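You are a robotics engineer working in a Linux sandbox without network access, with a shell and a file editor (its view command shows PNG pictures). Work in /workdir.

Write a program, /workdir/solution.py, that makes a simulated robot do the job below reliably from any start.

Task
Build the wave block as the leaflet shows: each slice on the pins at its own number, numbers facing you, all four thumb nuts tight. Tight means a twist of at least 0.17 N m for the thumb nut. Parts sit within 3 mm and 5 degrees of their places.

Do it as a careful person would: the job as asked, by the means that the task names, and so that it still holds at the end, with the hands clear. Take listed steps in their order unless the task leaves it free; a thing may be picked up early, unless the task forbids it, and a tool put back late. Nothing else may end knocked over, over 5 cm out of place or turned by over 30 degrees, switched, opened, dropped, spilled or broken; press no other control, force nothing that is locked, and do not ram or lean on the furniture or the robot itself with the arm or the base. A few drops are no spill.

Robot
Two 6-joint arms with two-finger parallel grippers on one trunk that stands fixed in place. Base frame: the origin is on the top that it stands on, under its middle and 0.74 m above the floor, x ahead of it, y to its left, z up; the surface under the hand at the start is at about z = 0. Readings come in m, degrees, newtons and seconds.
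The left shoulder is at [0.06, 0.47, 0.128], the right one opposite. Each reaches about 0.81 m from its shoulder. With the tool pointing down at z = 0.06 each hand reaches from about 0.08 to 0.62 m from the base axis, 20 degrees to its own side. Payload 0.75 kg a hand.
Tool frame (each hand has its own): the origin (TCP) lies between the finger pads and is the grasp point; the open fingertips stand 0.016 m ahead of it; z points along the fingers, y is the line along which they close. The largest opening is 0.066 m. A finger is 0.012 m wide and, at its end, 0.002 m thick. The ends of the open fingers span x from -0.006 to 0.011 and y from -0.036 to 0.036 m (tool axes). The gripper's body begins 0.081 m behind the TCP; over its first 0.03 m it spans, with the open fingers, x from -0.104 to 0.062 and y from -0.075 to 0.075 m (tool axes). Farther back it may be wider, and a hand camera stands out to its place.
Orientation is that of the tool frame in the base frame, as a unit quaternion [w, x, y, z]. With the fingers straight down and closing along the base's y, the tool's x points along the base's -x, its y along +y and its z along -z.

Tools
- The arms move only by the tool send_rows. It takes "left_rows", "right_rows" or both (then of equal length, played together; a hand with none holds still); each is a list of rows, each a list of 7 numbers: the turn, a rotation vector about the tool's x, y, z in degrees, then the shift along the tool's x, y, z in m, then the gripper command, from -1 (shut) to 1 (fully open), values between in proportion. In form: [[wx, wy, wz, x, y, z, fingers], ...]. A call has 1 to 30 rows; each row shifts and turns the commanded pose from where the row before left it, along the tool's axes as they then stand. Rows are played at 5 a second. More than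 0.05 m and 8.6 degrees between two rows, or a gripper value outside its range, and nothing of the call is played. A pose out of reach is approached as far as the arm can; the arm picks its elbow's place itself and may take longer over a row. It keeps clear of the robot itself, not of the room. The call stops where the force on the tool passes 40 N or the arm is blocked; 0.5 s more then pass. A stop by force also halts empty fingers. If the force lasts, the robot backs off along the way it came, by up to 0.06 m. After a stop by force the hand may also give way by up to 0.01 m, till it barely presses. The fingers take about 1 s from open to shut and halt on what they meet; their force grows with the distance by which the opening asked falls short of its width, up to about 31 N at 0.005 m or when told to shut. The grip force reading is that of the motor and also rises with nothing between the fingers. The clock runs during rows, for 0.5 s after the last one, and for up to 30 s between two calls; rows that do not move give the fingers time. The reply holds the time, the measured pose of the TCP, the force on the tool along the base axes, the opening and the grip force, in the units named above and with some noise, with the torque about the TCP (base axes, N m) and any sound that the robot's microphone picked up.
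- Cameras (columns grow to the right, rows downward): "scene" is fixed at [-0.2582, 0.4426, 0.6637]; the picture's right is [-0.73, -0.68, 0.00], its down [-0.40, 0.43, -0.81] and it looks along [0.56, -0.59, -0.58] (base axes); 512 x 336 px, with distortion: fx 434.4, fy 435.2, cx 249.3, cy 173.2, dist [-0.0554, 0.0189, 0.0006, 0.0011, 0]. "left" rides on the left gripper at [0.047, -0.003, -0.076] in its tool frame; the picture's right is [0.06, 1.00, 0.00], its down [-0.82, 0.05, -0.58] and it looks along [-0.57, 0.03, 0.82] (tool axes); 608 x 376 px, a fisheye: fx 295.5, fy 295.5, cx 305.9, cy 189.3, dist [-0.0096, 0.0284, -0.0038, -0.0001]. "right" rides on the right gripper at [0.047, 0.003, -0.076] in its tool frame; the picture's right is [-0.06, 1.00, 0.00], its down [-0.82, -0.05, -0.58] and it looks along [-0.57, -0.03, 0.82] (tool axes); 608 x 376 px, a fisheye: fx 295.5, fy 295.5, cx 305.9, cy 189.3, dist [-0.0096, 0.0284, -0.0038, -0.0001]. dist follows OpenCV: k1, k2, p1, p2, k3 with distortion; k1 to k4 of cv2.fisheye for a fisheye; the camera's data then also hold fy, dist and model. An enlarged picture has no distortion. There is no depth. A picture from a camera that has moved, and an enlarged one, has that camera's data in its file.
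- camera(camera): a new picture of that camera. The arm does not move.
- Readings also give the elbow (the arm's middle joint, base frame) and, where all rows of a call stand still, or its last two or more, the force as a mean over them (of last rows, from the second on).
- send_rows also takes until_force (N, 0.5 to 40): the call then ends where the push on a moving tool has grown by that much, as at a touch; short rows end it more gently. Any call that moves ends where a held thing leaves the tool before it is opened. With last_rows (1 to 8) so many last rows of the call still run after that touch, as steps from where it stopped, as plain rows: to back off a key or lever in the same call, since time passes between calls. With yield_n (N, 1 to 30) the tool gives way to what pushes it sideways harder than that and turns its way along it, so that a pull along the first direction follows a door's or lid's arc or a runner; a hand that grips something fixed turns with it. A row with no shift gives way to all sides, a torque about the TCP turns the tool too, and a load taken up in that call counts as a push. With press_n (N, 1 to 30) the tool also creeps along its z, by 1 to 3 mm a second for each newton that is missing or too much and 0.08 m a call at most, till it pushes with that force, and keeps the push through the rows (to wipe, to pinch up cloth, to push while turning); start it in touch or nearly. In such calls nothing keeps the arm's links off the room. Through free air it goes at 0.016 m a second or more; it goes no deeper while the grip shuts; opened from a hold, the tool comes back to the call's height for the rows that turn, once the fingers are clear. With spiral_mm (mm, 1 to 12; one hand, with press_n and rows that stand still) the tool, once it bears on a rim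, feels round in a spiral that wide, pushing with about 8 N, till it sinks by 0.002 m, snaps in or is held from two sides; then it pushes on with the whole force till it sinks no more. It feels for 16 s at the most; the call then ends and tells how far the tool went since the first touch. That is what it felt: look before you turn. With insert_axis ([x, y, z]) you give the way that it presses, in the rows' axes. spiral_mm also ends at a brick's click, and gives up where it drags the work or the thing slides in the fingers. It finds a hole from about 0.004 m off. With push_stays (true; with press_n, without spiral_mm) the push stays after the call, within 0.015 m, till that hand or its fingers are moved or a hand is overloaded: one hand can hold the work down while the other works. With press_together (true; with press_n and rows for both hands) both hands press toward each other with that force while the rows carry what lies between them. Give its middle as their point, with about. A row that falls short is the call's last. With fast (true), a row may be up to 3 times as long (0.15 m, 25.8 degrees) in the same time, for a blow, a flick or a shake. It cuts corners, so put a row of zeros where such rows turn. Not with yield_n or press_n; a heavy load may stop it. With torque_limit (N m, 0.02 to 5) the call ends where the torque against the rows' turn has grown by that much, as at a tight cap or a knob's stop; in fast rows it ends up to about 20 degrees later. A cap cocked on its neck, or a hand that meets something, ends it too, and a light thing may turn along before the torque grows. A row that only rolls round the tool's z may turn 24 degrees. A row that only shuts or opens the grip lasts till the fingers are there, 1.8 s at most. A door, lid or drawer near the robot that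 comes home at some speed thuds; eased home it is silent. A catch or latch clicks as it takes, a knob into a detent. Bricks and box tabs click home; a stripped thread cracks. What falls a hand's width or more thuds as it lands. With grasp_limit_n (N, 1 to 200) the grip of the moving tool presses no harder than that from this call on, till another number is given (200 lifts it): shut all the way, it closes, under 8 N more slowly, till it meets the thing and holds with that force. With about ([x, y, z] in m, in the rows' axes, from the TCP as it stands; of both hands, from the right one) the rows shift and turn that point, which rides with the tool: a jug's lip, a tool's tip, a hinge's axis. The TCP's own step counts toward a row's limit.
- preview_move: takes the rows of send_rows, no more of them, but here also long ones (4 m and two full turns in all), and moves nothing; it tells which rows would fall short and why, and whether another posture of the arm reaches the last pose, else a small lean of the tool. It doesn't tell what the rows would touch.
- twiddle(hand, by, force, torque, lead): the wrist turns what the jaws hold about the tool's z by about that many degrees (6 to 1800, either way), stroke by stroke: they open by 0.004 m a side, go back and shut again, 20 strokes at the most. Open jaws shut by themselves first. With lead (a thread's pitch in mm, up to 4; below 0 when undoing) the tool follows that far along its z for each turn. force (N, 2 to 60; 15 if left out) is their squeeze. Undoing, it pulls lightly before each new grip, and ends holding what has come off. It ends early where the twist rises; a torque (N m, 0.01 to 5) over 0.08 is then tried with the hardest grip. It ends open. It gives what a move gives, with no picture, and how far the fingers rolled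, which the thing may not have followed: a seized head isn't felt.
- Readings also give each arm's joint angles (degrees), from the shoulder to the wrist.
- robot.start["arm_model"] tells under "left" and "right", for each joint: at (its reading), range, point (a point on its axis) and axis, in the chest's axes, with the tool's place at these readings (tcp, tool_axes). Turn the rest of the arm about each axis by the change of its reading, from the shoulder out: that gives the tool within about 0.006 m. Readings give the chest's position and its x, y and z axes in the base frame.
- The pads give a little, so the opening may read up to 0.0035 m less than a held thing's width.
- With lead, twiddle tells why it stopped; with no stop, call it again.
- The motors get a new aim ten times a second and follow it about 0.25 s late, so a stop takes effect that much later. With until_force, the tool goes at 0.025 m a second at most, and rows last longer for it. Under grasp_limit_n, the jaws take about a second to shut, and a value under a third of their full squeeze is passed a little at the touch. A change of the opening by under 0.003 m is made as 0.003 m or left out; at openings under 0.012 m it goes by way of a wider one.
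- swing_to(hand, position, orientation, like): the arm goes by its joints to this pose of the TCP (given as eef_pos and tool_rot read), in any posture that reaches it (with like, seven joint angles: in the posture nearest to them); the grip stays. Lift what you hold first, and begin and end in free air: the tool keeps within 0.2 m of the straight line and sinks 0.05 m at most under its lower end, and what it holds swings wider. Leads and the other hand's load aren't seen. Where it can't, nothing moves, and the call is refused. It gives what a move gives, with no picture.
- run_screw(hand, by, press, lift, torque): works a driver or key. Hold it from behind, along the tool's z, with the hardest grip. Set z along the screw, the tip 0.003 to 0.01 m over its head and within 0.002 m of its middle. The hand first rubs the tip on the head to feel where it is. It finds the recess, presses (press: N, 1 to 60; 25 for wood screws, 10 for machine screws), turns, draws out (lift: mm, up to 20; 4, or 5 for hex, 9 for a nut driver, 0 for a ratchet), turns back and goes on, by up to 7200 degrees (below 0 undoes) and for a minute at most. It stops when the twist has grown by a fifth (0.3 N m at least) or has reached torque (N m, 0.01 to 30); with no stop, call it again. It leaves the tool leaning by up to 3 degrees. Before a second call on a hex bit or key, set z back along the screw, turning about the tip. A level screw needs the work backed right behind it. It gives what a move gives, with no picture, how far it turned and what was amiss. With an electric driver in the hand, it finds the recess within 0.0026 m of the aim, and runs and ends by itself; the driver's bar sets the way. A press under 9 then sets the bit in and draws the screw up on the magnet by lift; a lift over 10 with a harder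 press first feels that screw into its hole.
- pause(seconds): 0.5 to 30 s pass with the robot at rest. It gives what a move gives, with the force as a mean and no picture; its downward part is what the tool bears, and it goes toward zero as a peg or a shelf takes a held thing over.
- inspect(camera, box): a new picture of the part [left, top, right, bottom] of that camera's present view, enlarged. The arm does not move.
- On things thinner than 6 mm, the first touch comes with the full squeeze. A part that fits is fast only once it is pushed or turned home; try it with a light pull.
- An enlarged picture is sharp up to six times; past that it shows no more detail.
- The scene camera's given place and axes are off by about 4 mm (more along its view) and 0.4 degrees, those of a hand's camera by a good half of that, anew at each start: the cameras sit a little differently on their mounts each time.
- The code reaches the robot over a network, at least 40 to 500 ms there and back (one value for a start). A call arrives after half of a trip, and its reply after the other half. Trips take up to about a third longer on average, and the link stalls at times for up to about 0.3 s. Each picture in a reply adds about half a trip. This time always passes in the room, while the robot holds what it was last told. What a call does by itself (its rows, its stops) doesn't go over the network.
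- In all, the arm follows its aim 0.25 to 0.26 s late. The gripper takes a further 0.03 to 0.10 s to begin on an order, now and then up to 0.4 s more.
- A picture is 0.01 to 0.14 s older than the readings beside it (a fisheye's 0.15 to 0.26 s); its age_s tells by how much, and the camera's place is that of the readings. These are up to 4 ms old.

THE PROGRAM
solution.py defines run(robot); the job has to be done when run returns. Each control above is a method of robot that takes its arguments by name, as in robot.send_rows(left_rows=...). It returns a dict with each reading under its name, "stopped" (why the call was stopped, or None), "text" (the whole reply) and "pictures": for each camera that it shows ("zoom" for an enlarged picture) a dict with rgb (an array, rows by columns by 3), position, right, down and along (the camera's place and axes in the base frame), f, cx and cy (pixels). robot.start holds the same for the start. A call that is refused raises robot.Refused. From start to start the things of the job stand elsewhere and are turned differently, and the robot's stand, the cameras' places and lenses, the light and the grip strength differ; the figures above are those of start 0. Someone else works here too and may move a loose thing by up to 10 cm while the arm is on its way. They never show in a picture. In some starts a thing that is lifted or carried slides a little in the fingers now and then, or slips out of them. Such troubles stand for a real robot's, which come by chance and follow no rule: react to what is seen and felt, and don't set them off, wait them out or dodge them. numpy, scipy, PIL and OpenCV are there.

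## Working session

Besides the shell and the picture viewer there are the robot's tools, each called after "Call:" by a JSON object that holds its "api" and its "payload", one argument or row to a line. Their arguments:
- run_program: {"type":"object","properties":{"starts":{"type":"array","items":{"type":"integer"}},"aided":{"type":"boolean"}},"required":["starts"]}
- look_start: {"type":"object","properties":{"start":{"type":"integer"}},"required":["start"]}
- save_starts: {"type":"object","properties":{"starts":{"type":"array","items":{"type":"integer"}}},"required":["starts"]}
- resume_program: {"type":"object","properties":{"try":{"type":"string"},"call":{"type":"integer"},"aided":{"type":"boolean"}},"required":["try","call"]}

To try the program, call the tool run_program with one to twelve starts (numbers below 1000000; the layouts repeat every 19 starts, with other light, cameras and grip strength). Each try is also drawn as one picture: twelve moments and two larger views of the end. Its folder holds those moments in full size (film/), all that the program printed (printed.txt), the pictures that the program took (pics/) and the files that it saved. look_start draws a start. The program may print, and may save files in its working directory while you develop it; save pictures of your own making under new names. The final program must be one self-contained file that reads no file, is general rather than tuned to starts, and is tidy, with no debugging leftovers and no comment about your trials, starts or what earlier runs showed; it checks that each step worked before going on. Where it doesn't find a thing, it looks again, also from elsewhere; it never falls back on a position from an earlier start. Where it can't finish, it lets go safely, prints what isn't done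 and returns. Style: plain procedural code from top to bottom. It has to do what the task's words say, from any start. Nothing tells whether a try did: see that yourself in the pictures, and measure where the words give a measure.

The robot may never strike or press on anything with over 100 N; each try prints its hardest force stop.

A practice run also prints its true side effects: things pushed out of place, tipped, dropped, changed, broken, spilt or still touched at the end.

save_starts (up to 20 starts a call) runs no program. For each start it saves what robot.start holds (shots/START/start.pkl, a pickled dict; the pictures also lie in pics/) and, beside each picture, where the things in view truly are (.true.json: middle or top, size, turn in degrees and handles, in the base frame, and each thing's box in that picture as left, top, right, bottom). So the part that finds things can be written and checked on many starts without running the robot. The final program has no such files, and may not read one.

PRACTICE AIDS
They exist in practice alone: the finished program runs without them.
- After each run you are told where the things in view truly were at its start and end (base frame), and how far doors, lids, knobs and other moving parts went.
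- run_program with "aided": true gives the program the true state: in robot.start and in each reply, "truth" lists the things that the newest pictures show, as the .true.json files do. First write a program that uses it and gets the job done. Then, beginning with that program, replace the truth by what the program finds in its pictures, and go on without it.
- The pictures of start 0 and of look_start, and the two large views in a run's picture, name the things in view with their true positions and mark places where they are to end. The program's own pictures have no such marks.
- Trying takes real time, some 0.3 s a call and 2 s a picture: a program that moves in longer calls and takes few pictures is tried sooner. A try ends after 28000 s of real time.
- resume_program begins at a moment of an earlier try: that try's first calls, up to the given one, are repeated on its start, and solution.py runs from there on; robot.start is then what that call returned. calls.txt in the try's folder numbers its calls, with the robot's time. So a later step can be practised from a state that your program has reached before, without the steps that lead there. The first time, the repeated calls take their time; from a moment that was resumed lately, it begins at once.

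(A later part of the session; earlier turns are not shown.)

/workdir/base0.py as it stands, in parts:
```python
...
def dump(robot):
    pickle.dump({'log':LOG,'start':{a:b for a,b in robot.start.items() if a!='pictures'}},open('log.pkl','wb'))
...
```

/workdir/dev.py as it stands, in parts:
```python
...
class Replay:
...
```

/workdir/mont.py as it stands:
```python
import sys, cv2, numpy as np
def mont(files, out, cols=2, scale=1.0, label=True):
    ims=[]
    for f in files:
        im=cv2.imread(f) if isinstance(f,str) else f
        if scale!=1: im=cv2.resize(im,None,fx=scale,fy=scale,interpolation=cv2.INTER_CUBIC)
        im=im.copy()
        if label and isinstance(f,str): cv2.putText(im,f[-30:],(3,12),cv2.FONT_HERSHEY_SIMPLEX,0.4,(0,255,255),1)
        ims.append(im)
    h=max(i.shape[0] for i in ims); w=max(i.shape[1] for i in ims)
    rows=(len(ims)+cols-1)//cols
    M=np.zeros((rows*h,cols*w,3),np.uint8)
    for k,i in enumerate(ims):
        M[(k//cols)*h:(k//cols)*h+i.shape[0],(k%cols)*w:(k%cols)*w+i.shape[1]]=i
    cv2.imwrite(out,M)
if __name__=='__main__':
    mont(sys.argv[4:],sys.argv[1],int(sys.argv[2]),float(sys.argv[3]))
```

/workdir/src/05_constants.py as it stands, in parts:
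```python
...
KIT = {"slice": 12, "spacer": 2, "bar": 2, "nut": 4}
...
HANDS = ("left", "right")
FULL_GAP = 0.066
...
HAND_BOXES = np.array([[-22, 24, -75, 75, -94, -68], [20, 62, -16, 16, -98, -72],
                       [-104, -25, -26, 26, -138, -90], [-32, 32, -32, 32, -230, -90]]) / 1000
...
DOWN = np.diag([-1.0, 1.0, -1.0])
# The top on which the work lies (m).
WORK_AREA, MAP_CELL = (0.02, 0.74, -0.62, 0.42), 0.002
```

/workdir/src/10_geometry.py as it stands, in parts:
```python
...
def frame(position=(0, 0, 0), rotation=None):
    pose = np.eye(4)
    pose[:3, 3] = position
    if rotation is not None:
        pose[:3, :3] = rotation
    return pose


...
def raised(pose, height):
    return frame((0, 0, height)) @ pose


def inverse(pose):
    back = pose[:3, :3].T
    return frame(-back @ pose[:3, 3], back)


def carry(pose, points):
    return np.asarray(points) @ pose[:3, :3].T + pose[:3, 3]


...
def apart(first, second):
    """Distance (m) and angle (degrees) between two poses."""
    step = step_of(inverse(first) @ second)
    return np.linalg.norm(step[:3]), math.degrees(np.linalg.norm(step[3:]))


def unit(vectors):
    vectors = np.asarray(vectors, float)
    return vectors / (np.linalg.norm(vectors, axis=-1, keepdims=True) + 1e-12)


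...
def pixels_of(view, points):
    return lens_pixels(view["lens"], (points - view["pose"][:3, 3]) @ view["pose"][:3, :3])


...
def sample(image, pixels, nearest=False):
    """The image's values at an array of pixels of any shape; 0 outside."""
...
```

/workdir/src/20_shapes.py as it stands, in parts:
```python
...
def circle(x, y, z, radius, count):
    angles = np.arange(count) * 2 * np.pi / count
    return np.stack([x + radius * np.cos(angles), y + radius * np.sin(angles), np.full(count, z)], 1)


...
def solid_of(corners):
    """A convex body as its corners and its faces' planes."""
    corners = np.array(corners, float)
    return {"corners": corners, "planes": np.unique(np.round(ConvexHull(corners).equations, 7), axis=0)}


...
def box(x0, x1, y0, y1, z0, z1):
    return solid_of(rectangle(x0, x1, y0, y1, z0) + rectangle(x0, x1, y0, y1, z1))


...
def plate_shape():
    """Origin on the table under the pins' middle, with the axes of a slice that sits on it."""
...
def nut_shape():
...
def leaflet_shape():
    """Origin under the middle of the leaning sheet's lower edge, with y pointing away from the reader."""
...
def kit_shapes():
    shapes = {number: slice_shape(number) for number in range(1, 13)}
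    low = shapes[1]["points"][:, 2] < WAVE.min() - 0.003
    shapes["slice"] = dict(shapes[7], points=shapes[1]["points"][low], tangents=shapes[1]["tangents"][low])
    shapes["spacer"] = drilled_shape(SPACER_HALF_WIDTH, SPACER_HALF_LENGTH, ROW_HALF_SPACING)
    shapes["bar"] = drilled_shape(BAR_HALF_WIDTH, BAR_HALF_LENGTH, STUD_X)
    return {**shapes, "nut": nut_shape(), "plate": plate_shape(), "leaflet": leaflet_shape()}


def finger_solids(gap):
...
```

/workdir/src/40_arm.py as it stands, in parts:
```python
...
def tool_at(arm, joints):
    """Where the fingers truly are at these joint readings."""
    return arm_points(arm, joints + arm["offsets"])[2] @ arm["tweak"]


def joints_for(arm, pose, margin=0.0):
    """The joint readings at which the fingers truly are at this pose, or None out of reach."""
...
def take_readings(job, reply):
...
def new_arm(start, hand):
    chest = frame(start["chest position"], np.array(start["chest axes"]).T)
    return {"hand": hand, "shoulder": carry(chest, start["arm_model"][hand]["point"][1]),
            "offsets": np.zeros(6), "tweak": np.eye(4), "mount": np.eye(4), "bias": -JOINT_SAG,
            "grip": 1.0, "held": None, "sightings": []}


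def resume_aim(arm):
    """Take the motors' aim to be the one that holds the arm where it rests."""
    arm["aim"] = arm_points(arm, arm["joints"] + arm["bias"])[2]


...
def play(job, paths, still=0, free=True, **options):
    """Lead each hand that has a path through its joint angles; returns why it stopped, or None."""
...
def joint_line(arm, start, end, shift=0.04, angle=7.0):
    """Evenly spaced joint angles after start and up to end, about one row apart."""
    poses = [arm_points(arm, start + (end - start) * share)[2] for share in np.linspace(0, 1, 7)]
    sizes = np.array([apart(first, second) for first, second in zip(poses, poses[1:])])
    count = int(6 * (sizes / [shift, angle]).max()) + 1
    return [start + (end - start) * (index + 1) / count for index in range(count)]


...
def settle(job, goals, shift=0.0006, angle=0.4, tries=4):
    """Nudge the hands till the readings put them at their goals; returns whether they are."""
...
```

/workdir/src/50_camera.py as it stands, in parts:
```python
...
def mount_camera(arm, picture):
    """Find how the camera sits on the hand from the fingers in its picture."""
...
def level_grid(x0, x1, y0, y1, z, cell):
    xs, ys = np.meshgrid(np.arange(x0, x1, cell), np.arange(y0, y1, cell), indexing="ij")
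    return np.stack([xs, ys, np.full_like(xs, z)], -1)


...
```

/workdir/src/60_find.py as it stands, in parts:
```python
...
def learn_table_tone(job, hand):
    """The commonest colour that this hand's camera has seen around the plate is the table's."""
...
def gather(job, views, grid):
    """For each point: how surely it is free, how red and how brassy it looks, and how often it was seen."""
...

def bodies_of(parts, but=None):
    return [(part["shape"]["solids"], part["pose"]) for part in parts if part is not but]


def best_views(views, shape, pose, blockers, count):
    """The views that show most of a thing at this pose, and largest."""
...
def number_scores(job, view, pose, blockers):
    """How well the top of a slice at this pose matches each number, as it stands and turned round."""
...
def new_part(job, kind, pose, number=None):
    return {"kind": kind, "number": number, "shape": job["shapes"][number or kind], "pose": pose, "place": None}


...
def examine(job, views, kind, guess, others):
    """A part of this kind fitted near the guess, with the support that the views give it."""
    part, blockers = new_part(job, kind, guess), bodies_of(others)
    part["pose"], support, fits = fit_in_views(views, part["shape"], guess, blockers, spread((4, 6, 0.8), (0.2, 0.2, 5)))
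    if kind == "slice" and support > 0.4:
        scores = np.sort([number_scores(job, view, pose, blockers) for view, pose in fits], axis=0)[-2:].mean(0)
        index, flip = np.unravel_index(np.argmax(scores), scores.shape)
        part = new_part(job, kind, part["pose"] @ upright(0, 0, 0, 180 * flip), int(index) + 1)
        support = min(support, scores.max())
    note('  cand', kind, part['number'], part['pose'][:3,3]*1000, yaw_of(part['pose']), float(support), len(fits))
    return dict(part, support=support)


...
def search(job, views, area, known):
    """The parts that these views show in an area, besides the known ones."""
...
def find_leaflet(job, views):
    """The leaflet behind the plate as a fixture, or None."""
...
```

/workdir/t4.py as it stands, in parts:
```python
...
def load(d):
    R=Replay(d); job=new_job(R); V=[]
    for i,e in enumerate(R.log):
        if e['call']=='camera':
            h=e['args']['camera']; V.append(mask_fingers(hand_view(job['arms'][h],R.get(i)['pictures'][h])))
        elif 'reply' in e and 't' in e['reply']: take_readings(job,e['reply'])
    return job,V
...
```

View /workdir/v/a.png

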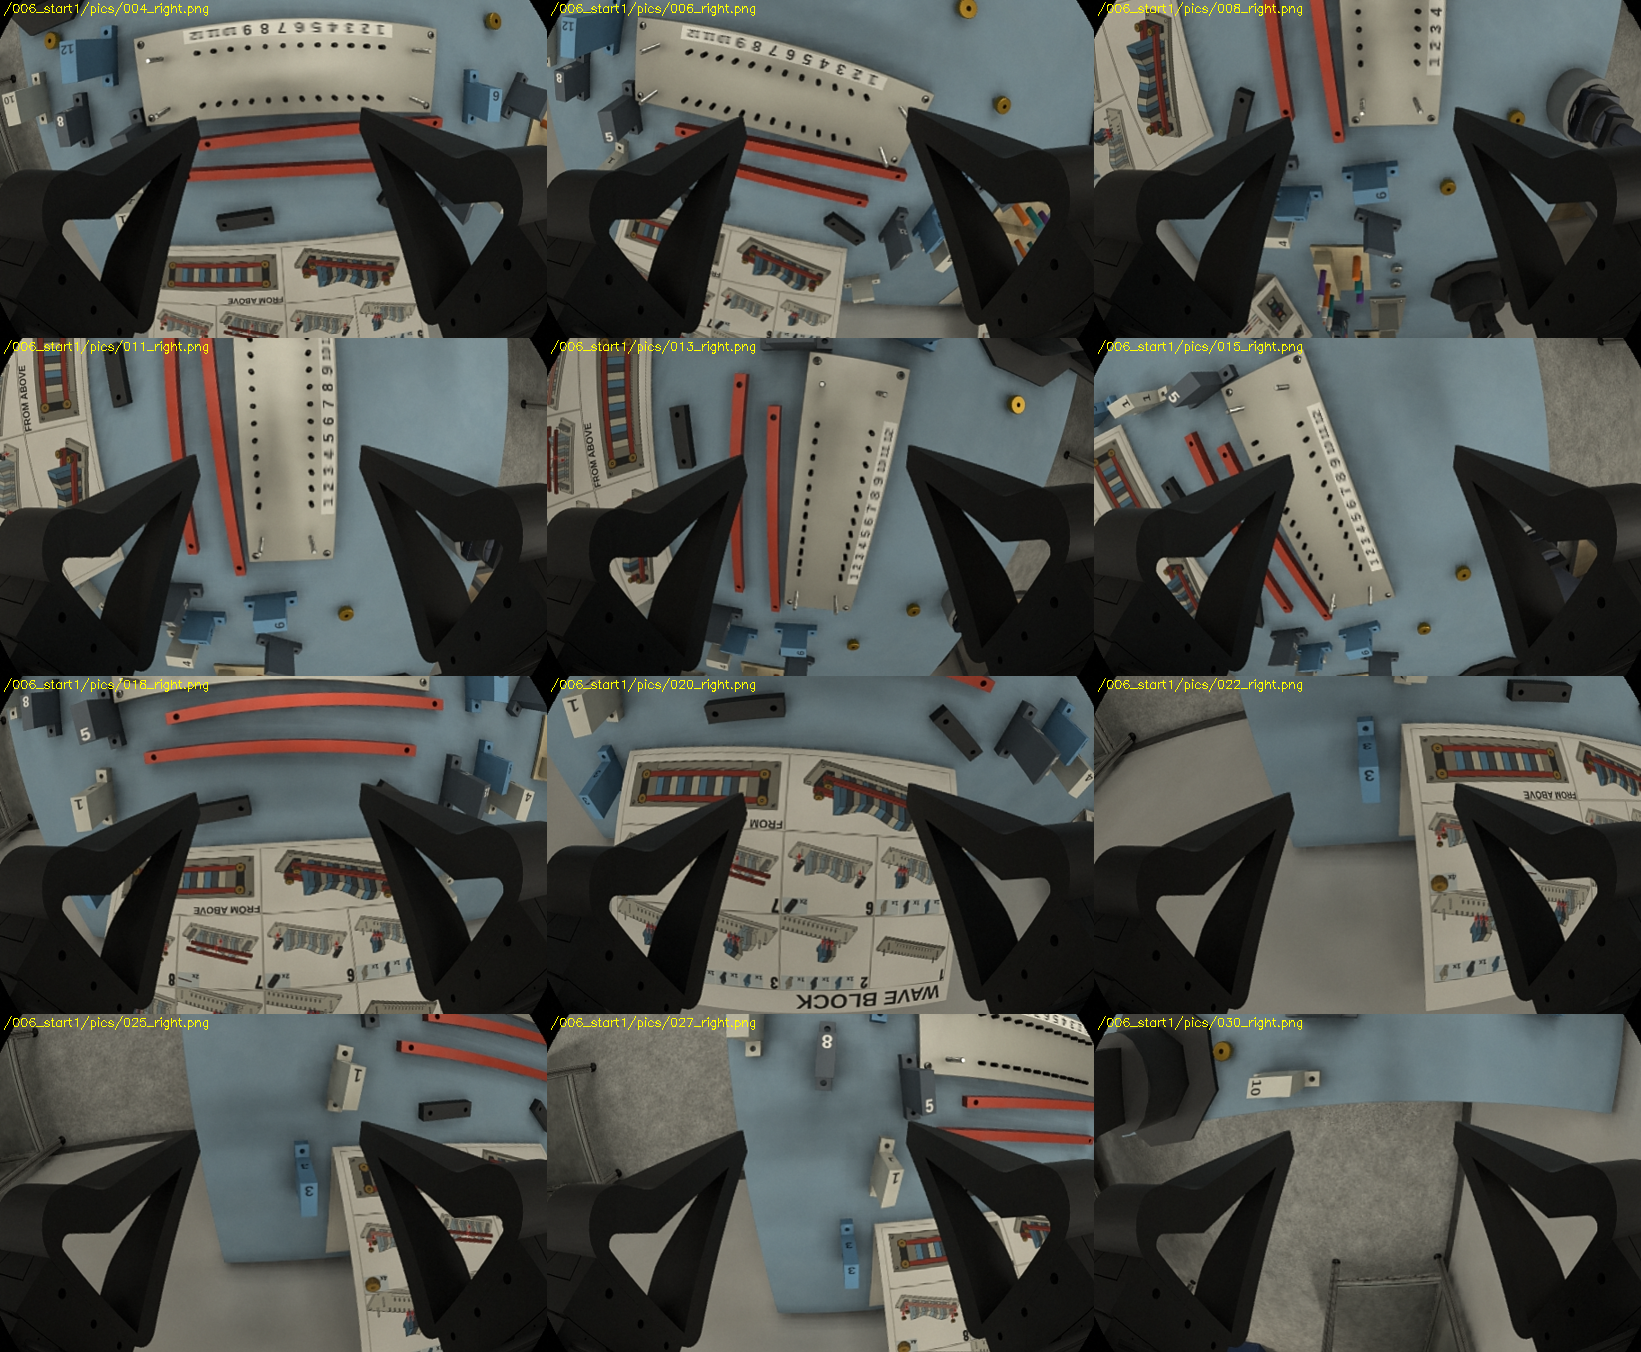

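```bash
cd /workdir && cat > src/45_room.py <<'EOF'


# ---------------------------------------------------------------- keeping clear of things

def skin_of(solids, spacing):
    """Points about spacing apart on the solids' surfaces, their corners and edges included."""
    corners, edges, faces = [solid["corners"] for solid in solids], [], []
    for body in corners:
        for a, b, c in body[ConvexHull(body).simplices]:
            count = int(2 * np.linalg.norm([b - a, c - a, c - b], axis=1).max() / spacing) + 1
            u, v = np.array([(u, v) for u in range(count + 1) for v in range(count + 1 - u)]).T
            points = a + (u[:, None] * (b - a) + v[:, None] * (c - a)) / count
            edges.append(points[(u == 0) | (v == 0) | (u + v == count)])
            faces.append(points)
    points = np.vstack(corners + edges + faces)
    return np.vstack(corners + [points[np.unique(np.round(points / spacing), axis=0, return_index=True)[1]]])


def hand_skin(job, gap):
    fingers = job["finger skin"] + [0, gap / 2, 0]
    return np.vstack([fingers, fingers * [1, -1, 1], job["palm skin"]])


def load_skin(job, arm):
    """The hand with what it holds, in the tool's frame."""
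    skin = hand_skin(job, arm["gap"] if arm["held"] else max(arm["gap"], (arm["grip"] + 1) * FULL_GAP / 2))
    return np.vstack([skin, carry(arm["hold"], arm["held"]["shape"]["skin"])]) if arm["held"] else skin


def room_bodies(arms):
    """The trunk, the arms' bases and the wall behind the table."""
    posts = [(0, 0, 0.06, 0.8)]
    for arm in arms.values():
        posts += [(*arm["shoulder"][:2], 0.122, 0.027), (*arm["shoulder"][:2], 0.078, 0.17)]
    solids = [solid_of(np.vstack([circle(x, y, z, radius, 12) for z in (0, top)])) for x, y, radius, top in posts]
    return [(solids + [box(WORK_AREA[1], 1.5, -1, 1, 0, 1)], np.eye(4))]


def resting(job):
    """All things that aren't in a hand."""
    held = [arm["held"] for arm in job["arms"].values()]
    return [part for part in job["parts"] + job["fixtures"] if not any(part is one for one in held)]


def bodies_of(parts, but=None):
    return [(part["shape"]["solids"], part["pose"]) for part in parts if part is not but]


def distances(points, bodies, enough=0.02):
    """How far each point is at least from the bodies, up to enough; below 0 inside them."""
    room = np.full(len(points), enough)
    low, high = points.min(0) - enough, points.max(0) + enough
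    for solids, pose in bodies:
        for solid in solids:
            corners = carry(pose, solid["corners"])
            first, last = corners.min(0), corners.max(0)
            if np.any(first > high) or np.any(last < low):
                continue
            near = np.nonzero(points[:, 2] < last[2] + enough)[0]
            for axis in (0, 1):
                along = points[near, axis]
                near = near[(along > first[axis] - enough) & (along < last[axis] + enough)]
            beyond = carry(inverse(pose), points[near]) @ solid["planes"][:, :3].T + solid["planes"][:, 3]
            room[near] = np.minimum(room[near], beyond.max(1))
    return room


def clearances(job, poses, skin, bodies):
    """The room that is left around the skin at each pose, and the height of its lowest point."""
    poses = np.array(poses)
    points = skin @ poses[:, :3, :3].transpose(0, 2, 1) + poses[:, None, :3, 3]
    flat = points.reshape(-1, 3)
    room = distances(flat, bodies + job["room"])
    clutter = sample(job["clutter"], (flat[:, 1::-1] - (WORK_AREA[2], WORK_AREA[0])) / CLUTTER_CELL, True)
    room = np.minimum(room, np.where(clutter > 0, flat[:, 2] - clutter, 1.0))
    return room.reshape(len(poses), -1).min(1), points[..., 2].min(1)


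def way_up(arm, pose, height):
    """Joint angles that take the tool up to a height, drawn in only where the reach ends; or None."""
    inward = unit((arm["shoulder"] - pose[:3, 3]) * [1, 1, 0])
    path = [joints_for(arm, pose, -5.0)]
    while path[-1] is not None and pose[2, 3] < height - 1e-6:
        pose = raised(pose, min(0.008 + 0.006 * len(path), 0.03, height - pose[2, 3]))
        for _ in range(10):
            joints = joints_for(arm, pose, -2.0)
            if joints is not None:
                break
            pose = frame(0.005 * inward) @ pose
        path.append(joints)
    return None if path[-1] is None else path


def path_room(job, arm, path, skin, bodies):
    """Clearance and lowest height at the joint angles of a path and half way between them."""
    steps = path + [(first + second) / 2 for first, second in zip(path, path[1:])]
    return clearances(job, [tool_at(arm, joints) for joints in steps], skin, bodies)


def home_of(arm):
    return frame(arm["shoulder"] * [1, 1, 0] + HOME, DOWN)


def find_route(job, arm, goal):
    """A clear way to the goal in three legs of joint angles: up, across and down; or None."""
    skin, bodies = load_skin(job, arm), bodies_of(resting(job))
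    lowest = min(arm["pose"][2, 3], goal[2, 3])
    for detour in ([], [joints_for(arm, home_of(arm))]):
        for height in np.arange(lowest, 0.36, 0.02):
            up, down = way_up(arm, arm["pose"], height), way_up(arm, goal, height)
            if up is None or down is None:
                continue
            ends, _ = clearances(job, [tool_at(arm, up[-1]), tool_at(arm, down[-1])], skin, bodies)
            if ends.min() < TRAVEL_ROOM:
                continue
            across = [up[-1]]
            for joints in detour + [down[-1]]:
                across += joint_line(arm, across[-1], joints)
            room, low = path_room(job, arm, across, skin, bodies)
            if min(room.min(), low.min()) < TRAVEL_ROOM:
                continue
            legs = [path_room(job, arm, leg, skin, bodies)[0] for leg in (up, down)]
            if all(room.min() > min(room[0], 0.004) - 0.0025 for room in legs):
                return up[1:], across[1:], down[-2::-1]
    return None


def travel(job, hand, goal, careful=False):
    """Take the hand to a pose over whatever is in the way; returns why it didn't get there, or None."""
    arm = job["arms"][hand]
    route = find_route(job, arm, goal)
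    if route is None:
        note('no route', hand, arm['pose'][:3,3], goal[:3,3])
        return "no clear way"
    up, across, down = route
    path = up + up[-1:] + across
    if careful and down:
        stop = play(job, {hand: path}, still=1)
        if stop or not settle(job, {hand: tool_at(arm, path[-1])}, 0.002, 1.0) and is_astray(arm, path[-1]):
            return stop or "fell short"
        path = down
    elif down:
        path += across[-1:] + down
    return play(job, {hand: path}, still=1) or ("fell short" if is_astray(arm, path[-1]) else None)


def is_astray(arm, joints):
    shift, angle = apart(arm["pose"], tool_at(arm, joints))
    return shift > 0.02 or angle > 6


def rise(job, hand, by):
    """Lift the hand straight up; returns why it stopped, or None."""
    arm = job["arms"][hand]
    path = way_up(arm, arm["pose"], arm["pose"][2, 3] + by)
    return play(job, {hand: path[1:]}) if path else "out of reach"


def make_way_for(job, hand):
    """Send the other hand home, out of this one's way."""
    for arm in job["arms"].values():
        if arm["hand"] != hand and apart(arm["pose"], home_of(arm))[0] > 0.05:
            travel(job, arm["hand"], home_of(arm))
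EOF
python3 - <<'EOF'
import re
p='/workdir/src/60_find.py'; s=open(p).read()
s=s.replace('''def bodies_of(parts, but=None):
    return [(part["shape"]["solids"], part["pose"]) for part in parts if part is not but]


''','')
s=s.replace('''        scores = np.sort([number_scores(job, view, pose, blockers) for view, pose in fits], axis=0)[-2:].mean(0)
''','''        scores = np.sort([number_scores(job, view, pose, blockers) for view, pose in fits], axis=0)
        scores = 0.8 * scores[-1] + 0.2 * scores[-2:].mean(0)
''')
s+='''

def map_clutter(job, views):
    """Heights of whatever else stands on the table, as far as the views tell them."""
    grid = level_grid(*WORK_AREA, 0, CLUTTER_CELL).astype(np.float32)
    free, _, _, seen = gather(job, views, grid + np.float32([0, 0, 0.012]))
    known = distances(grid.reshape(-1, 3) + [0, 0, 0.005], bodies_of(resting(job)) + job["room"], 0.03)
    standing = (free < 0.3) & (seen > 0.5) & (known.reshape(free.shape) > 0.022)
    standing = cv2.morphologyEx(standing.astype(np.uint8), cv2.MORPH_OPEN, np.ones((3, 3), np.uint8)) > 0
    heights = standing * np.float32(0.025)
    for height in np.arange(0.025, 0.16, 0.015):
        standing &= gather(job, views, grid + np.float32([0, 0, height]))[0] < 0.5
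        heights[standing] = height + 0.015
    job["clutter"] = cv2.dilate(heights, cv2.getStructuringElement(cv2.MORPH_ELLIPSE, (5, 5)))
'''
open(p,'w').write(s)
p='/workdir/src/05_constants.py'; s=open(p).read()
s=s.replace('''WORK_AREA, MAP_CELL = (0.02, 0.74, -0.62, 0.42), 0.002''','''WORK_AREA, MAP_CELL, CLUTTER_CELL = (0.02, 0.74, -0.62, 0.46), 0.002, 0.004
HOME, TRAVEL_ROOM = np.array([0.26, 0.0, 0.27]), 0.016

# Points of the table that each hand looks at first (m), with the camera's yaw and lean (degrees).
SURVEY = {
    "right": [(0.27, -0.17, 0, 10), (0.23, -0.1, 20, 0), (0.3, -0.04, 90, 0), (0.28, -0.16, 90, 15),
              (0.3, -0.28, 100, 10), (0.17, -0.25, 75, 10), (0.4, -0.15, 0, 5), (0.52, -0.13, 10, -20),
              (0.55, -0.42, 0, -15), (0.44, -0.45, 0, 5), (0.33, -0.44, 0, 10), (0.25, -0.47, 0, 22),
              (0.35, -0.53, -90, 5), (0.35, -0.41, -90, 10), (0.33, -0.27, -80, 25)],
    "left": [(0.28, -0.09, -35, -12), (0.22, 0.02, -5, 5), (0.28, -0.13, -90, -20), (0.29, 0.0, -90, 0),
             (0.15, 0.08, -60, 10), (0.33, 0.1, -100, 10), (0.38, 0.22, -90, 10), (0.3, 0.16, 0, 12),
             (0.42, 0.12, 0, 5), (0.54, 0.15, 0, -18), (0.38, 0.34, -20, 10), (0.36, 0.1, 60, 25)],
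}
''')
open(p,'w').write(s)
p='/workdir/src/20_shapes.py'; s=open(p).read()
s=s.replace('''    return {**shapes, "nut": nut_shape(), "plate": plate_shape(), "leaflet": leaflet_shape()}''','''    shapes["nut"] = nut_shape()
    for shape in shapes.values():
        shape["skin"] = skin_of(shape["solids"], 0.008)
    return {**shapes, "plate": plate_shape(), "leaflet": leaflet_shape()}''')
open(p,'w').write(s)
p='/workdir/src/40_arm.py'; s=open(p).read()
s=s.replace('''"grip": 1.0, "held": None, "sightings": []}''','''"grip": 1.0, "held": None, "hold": None, "sightings": []}''')
open(p,'w').write(s)
EOF
cat > src/89_job.py <<'EOF'


# ---------------------------------------------------------------- the job

def new_job(robot):
    arms = {hand: new_arm(robot.start, hand) for hand in HANDS}
    palm = [box(*limits) for limits in HAND_BOXES]
    job = {"robot": robot, "arms": arms, "shapes": kit_shapes(), "room": room_bodies(arms),
           "finger skin": skin_of(finger_solids(0.0)[2:], 0.007), "palm skin": skin_of(palm, 0.018),
           "plate": None, "parts": [], "fixtures": [], "views": [], "clutter": np.zeros((2, 2), np.float32)}
    take_readings(job, robot.start)
    for hand, arm in arms.items():
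        resume_aim(arm)
        mount_camera(arm, robot.start["pictures"][hand])
    return job
EOF
cat > t13.py <<'EOF'
exec(open('dev.py').read()); ims=[]
note=lambda *a:None
for s in map(int,sys.argv[1:]):
    old=pickle.load(open(f'runs/006_start{s}/cal.pkl','rb')); t=time.time()
    job=new_job(Replay(f'runs/006_start{s}')); t1=time.time()-t
    for h in HANDS: job['arms'][h].update(old['arms'][h])
    job['plate']=old['plate']; job['views']=old['views']
    for h in HANDS: learn_table_tone(job,h)
    L=find_leaflet(job,job['views']); job['fixtures']=[new_part(job,'plate',job['plate'])]+([L] if L else [])
    job['parts']=P=search(job,job['views'],WORK_AREA,[]); t2=time.time()
    map_clutter(job,job['views'])
    print(s,t1,{k:sum(p['kind']==k for p in P) for k in KIT},t2-t,time.time()-t2,len(job['finger skin']),len(job['palm skin']))
    im=cv2.applyColorMap((job['clutter']/0.17*255).astype(np.uint8),cv2.COLORMAP_HOT); im=cv2.resize(im,None,fx=2,fy=2,interpolation=cv2.INTER_NEAREST)
    for so,po in bodies_of(resting(job))+job['room']:
        for q in so:
            c=carry(po,q['corners']); cv2.polylines(im,[cv2.convexHull(((c[:,1::-1]-(WORK_AREA[2],WORK_AREA[0]))/0.002).astype(np.int32))],True,(0,255,0))
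    ims.append(np.ascontiguousarray(im[::-1,::-1])); job.pop('robot'); job['views']=[]; pickle.dump(job,open(f'runs/006_start{s}/job.pkl','wb'))
mont(ims,'v/%s.png'%('a' if sys.argv[1]=='0' else 'b'),2)
EOF
(python3 t13.py 0 1 3 5 > /tmp/o1 2>&1 & python3 t13.py 8 13 17 18 > /tmp/o2 2>&1; wait); cat /tmp/o1 /tmp/o2; python3 mont.py v/c.png 1 1 v/a.png v/b.png
```

```text
0 0.26129817962646484 {'slice': 12, 'spacer': 2, 'bar': 2, 'nut': 4} 13.297931909561157 0.7661619186401367 267 293
1 0.24367618560791016 {'slice': 12, 'spacer': 2, 'bar': 2, 'nut': 4} 16.800970792770386 0.6541061401367188 267 293
3 0.2768237590789795 {'slice': 12, 'spacer': 2, 'bar': 2, 'nut': 4} 14.24114179611206 0.7058124542236328 267 293
5 0.25589632987976074 {'slice': 12, 'spacer': 2, 'bar': 2, 'nut': 4} 12.981162548065186 0.7092809677124023 267 293
8 0.27382326126098633 {'slice': 12, 'spacer': 2, 'bar': 2, 'nut': 4} 8.818074464797974 0.6970810890197754 267 293
13 0.24676942825317383 {'slice': 11, 'spacer': 2, 'bar': 2, 'nut': 4} 24.070485830307007 0.5633924007415771 267 293
17 0.22777414321899414 {'slice': 12, 'spacer': 2, 'bar': 2, 'nut': 4} 12.782584190368652 0.7537214756011963 267 293
18 0.3090040683746338 {'slice': 12, 'spacer': 2, 'bar': 2, 'nut': 4} 13.909759998321533 0.6890442371368408 267 293
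```

View /workdir/v/c.png

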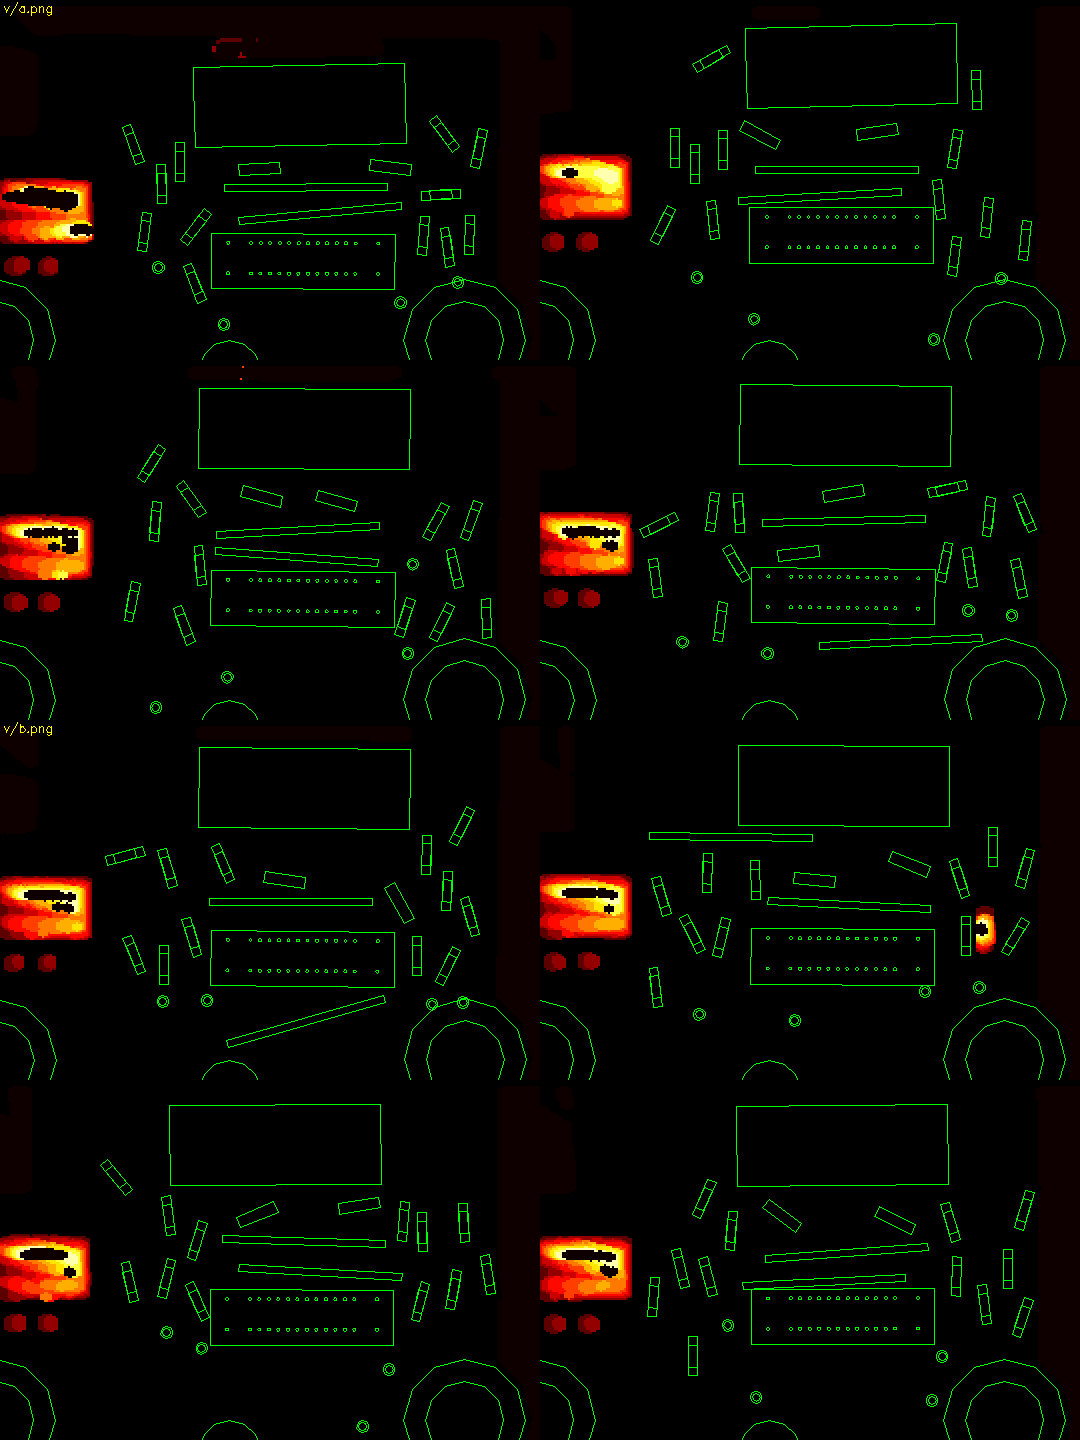

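```bash
cd /workdir && cat > t14.py <<'EOF'
exec(open('dev.py').read()); ims=[]
for s in (0,8):
    job=pickle.load(open(f'runs/006_start{s}/cal.pkl','rb')); sh=job['arms']['right']['shoulder']; print(sh)
    for k in (11,12,13):
        v=job['views'][k]; g=level_grid(-0.06,0.24,-0.62,-0.32,0.02,0.0006)
        im=np.clip(sample(v['image'],pixels_of(v,g))*2.2,0,255).astype(np.uint8)[...,::-1].copy()
        c=((sh[1]+0.62)/0.0006,(sh[0]+0.06)/0.0006)
        for r in (0.07,0.1): cv2.circle(im,tuple(map(int,c)),int(r/0.0006),(0,255,0))
        ims.append(np.ascontiguousarray(im[::-1,::-1]))
mont(ims,'v/a.png',3)
EOF
python3 t14.py
```

```text
[ 0.06 -0.47  0.13]
[ 0.06 -0.47  0.13]
```

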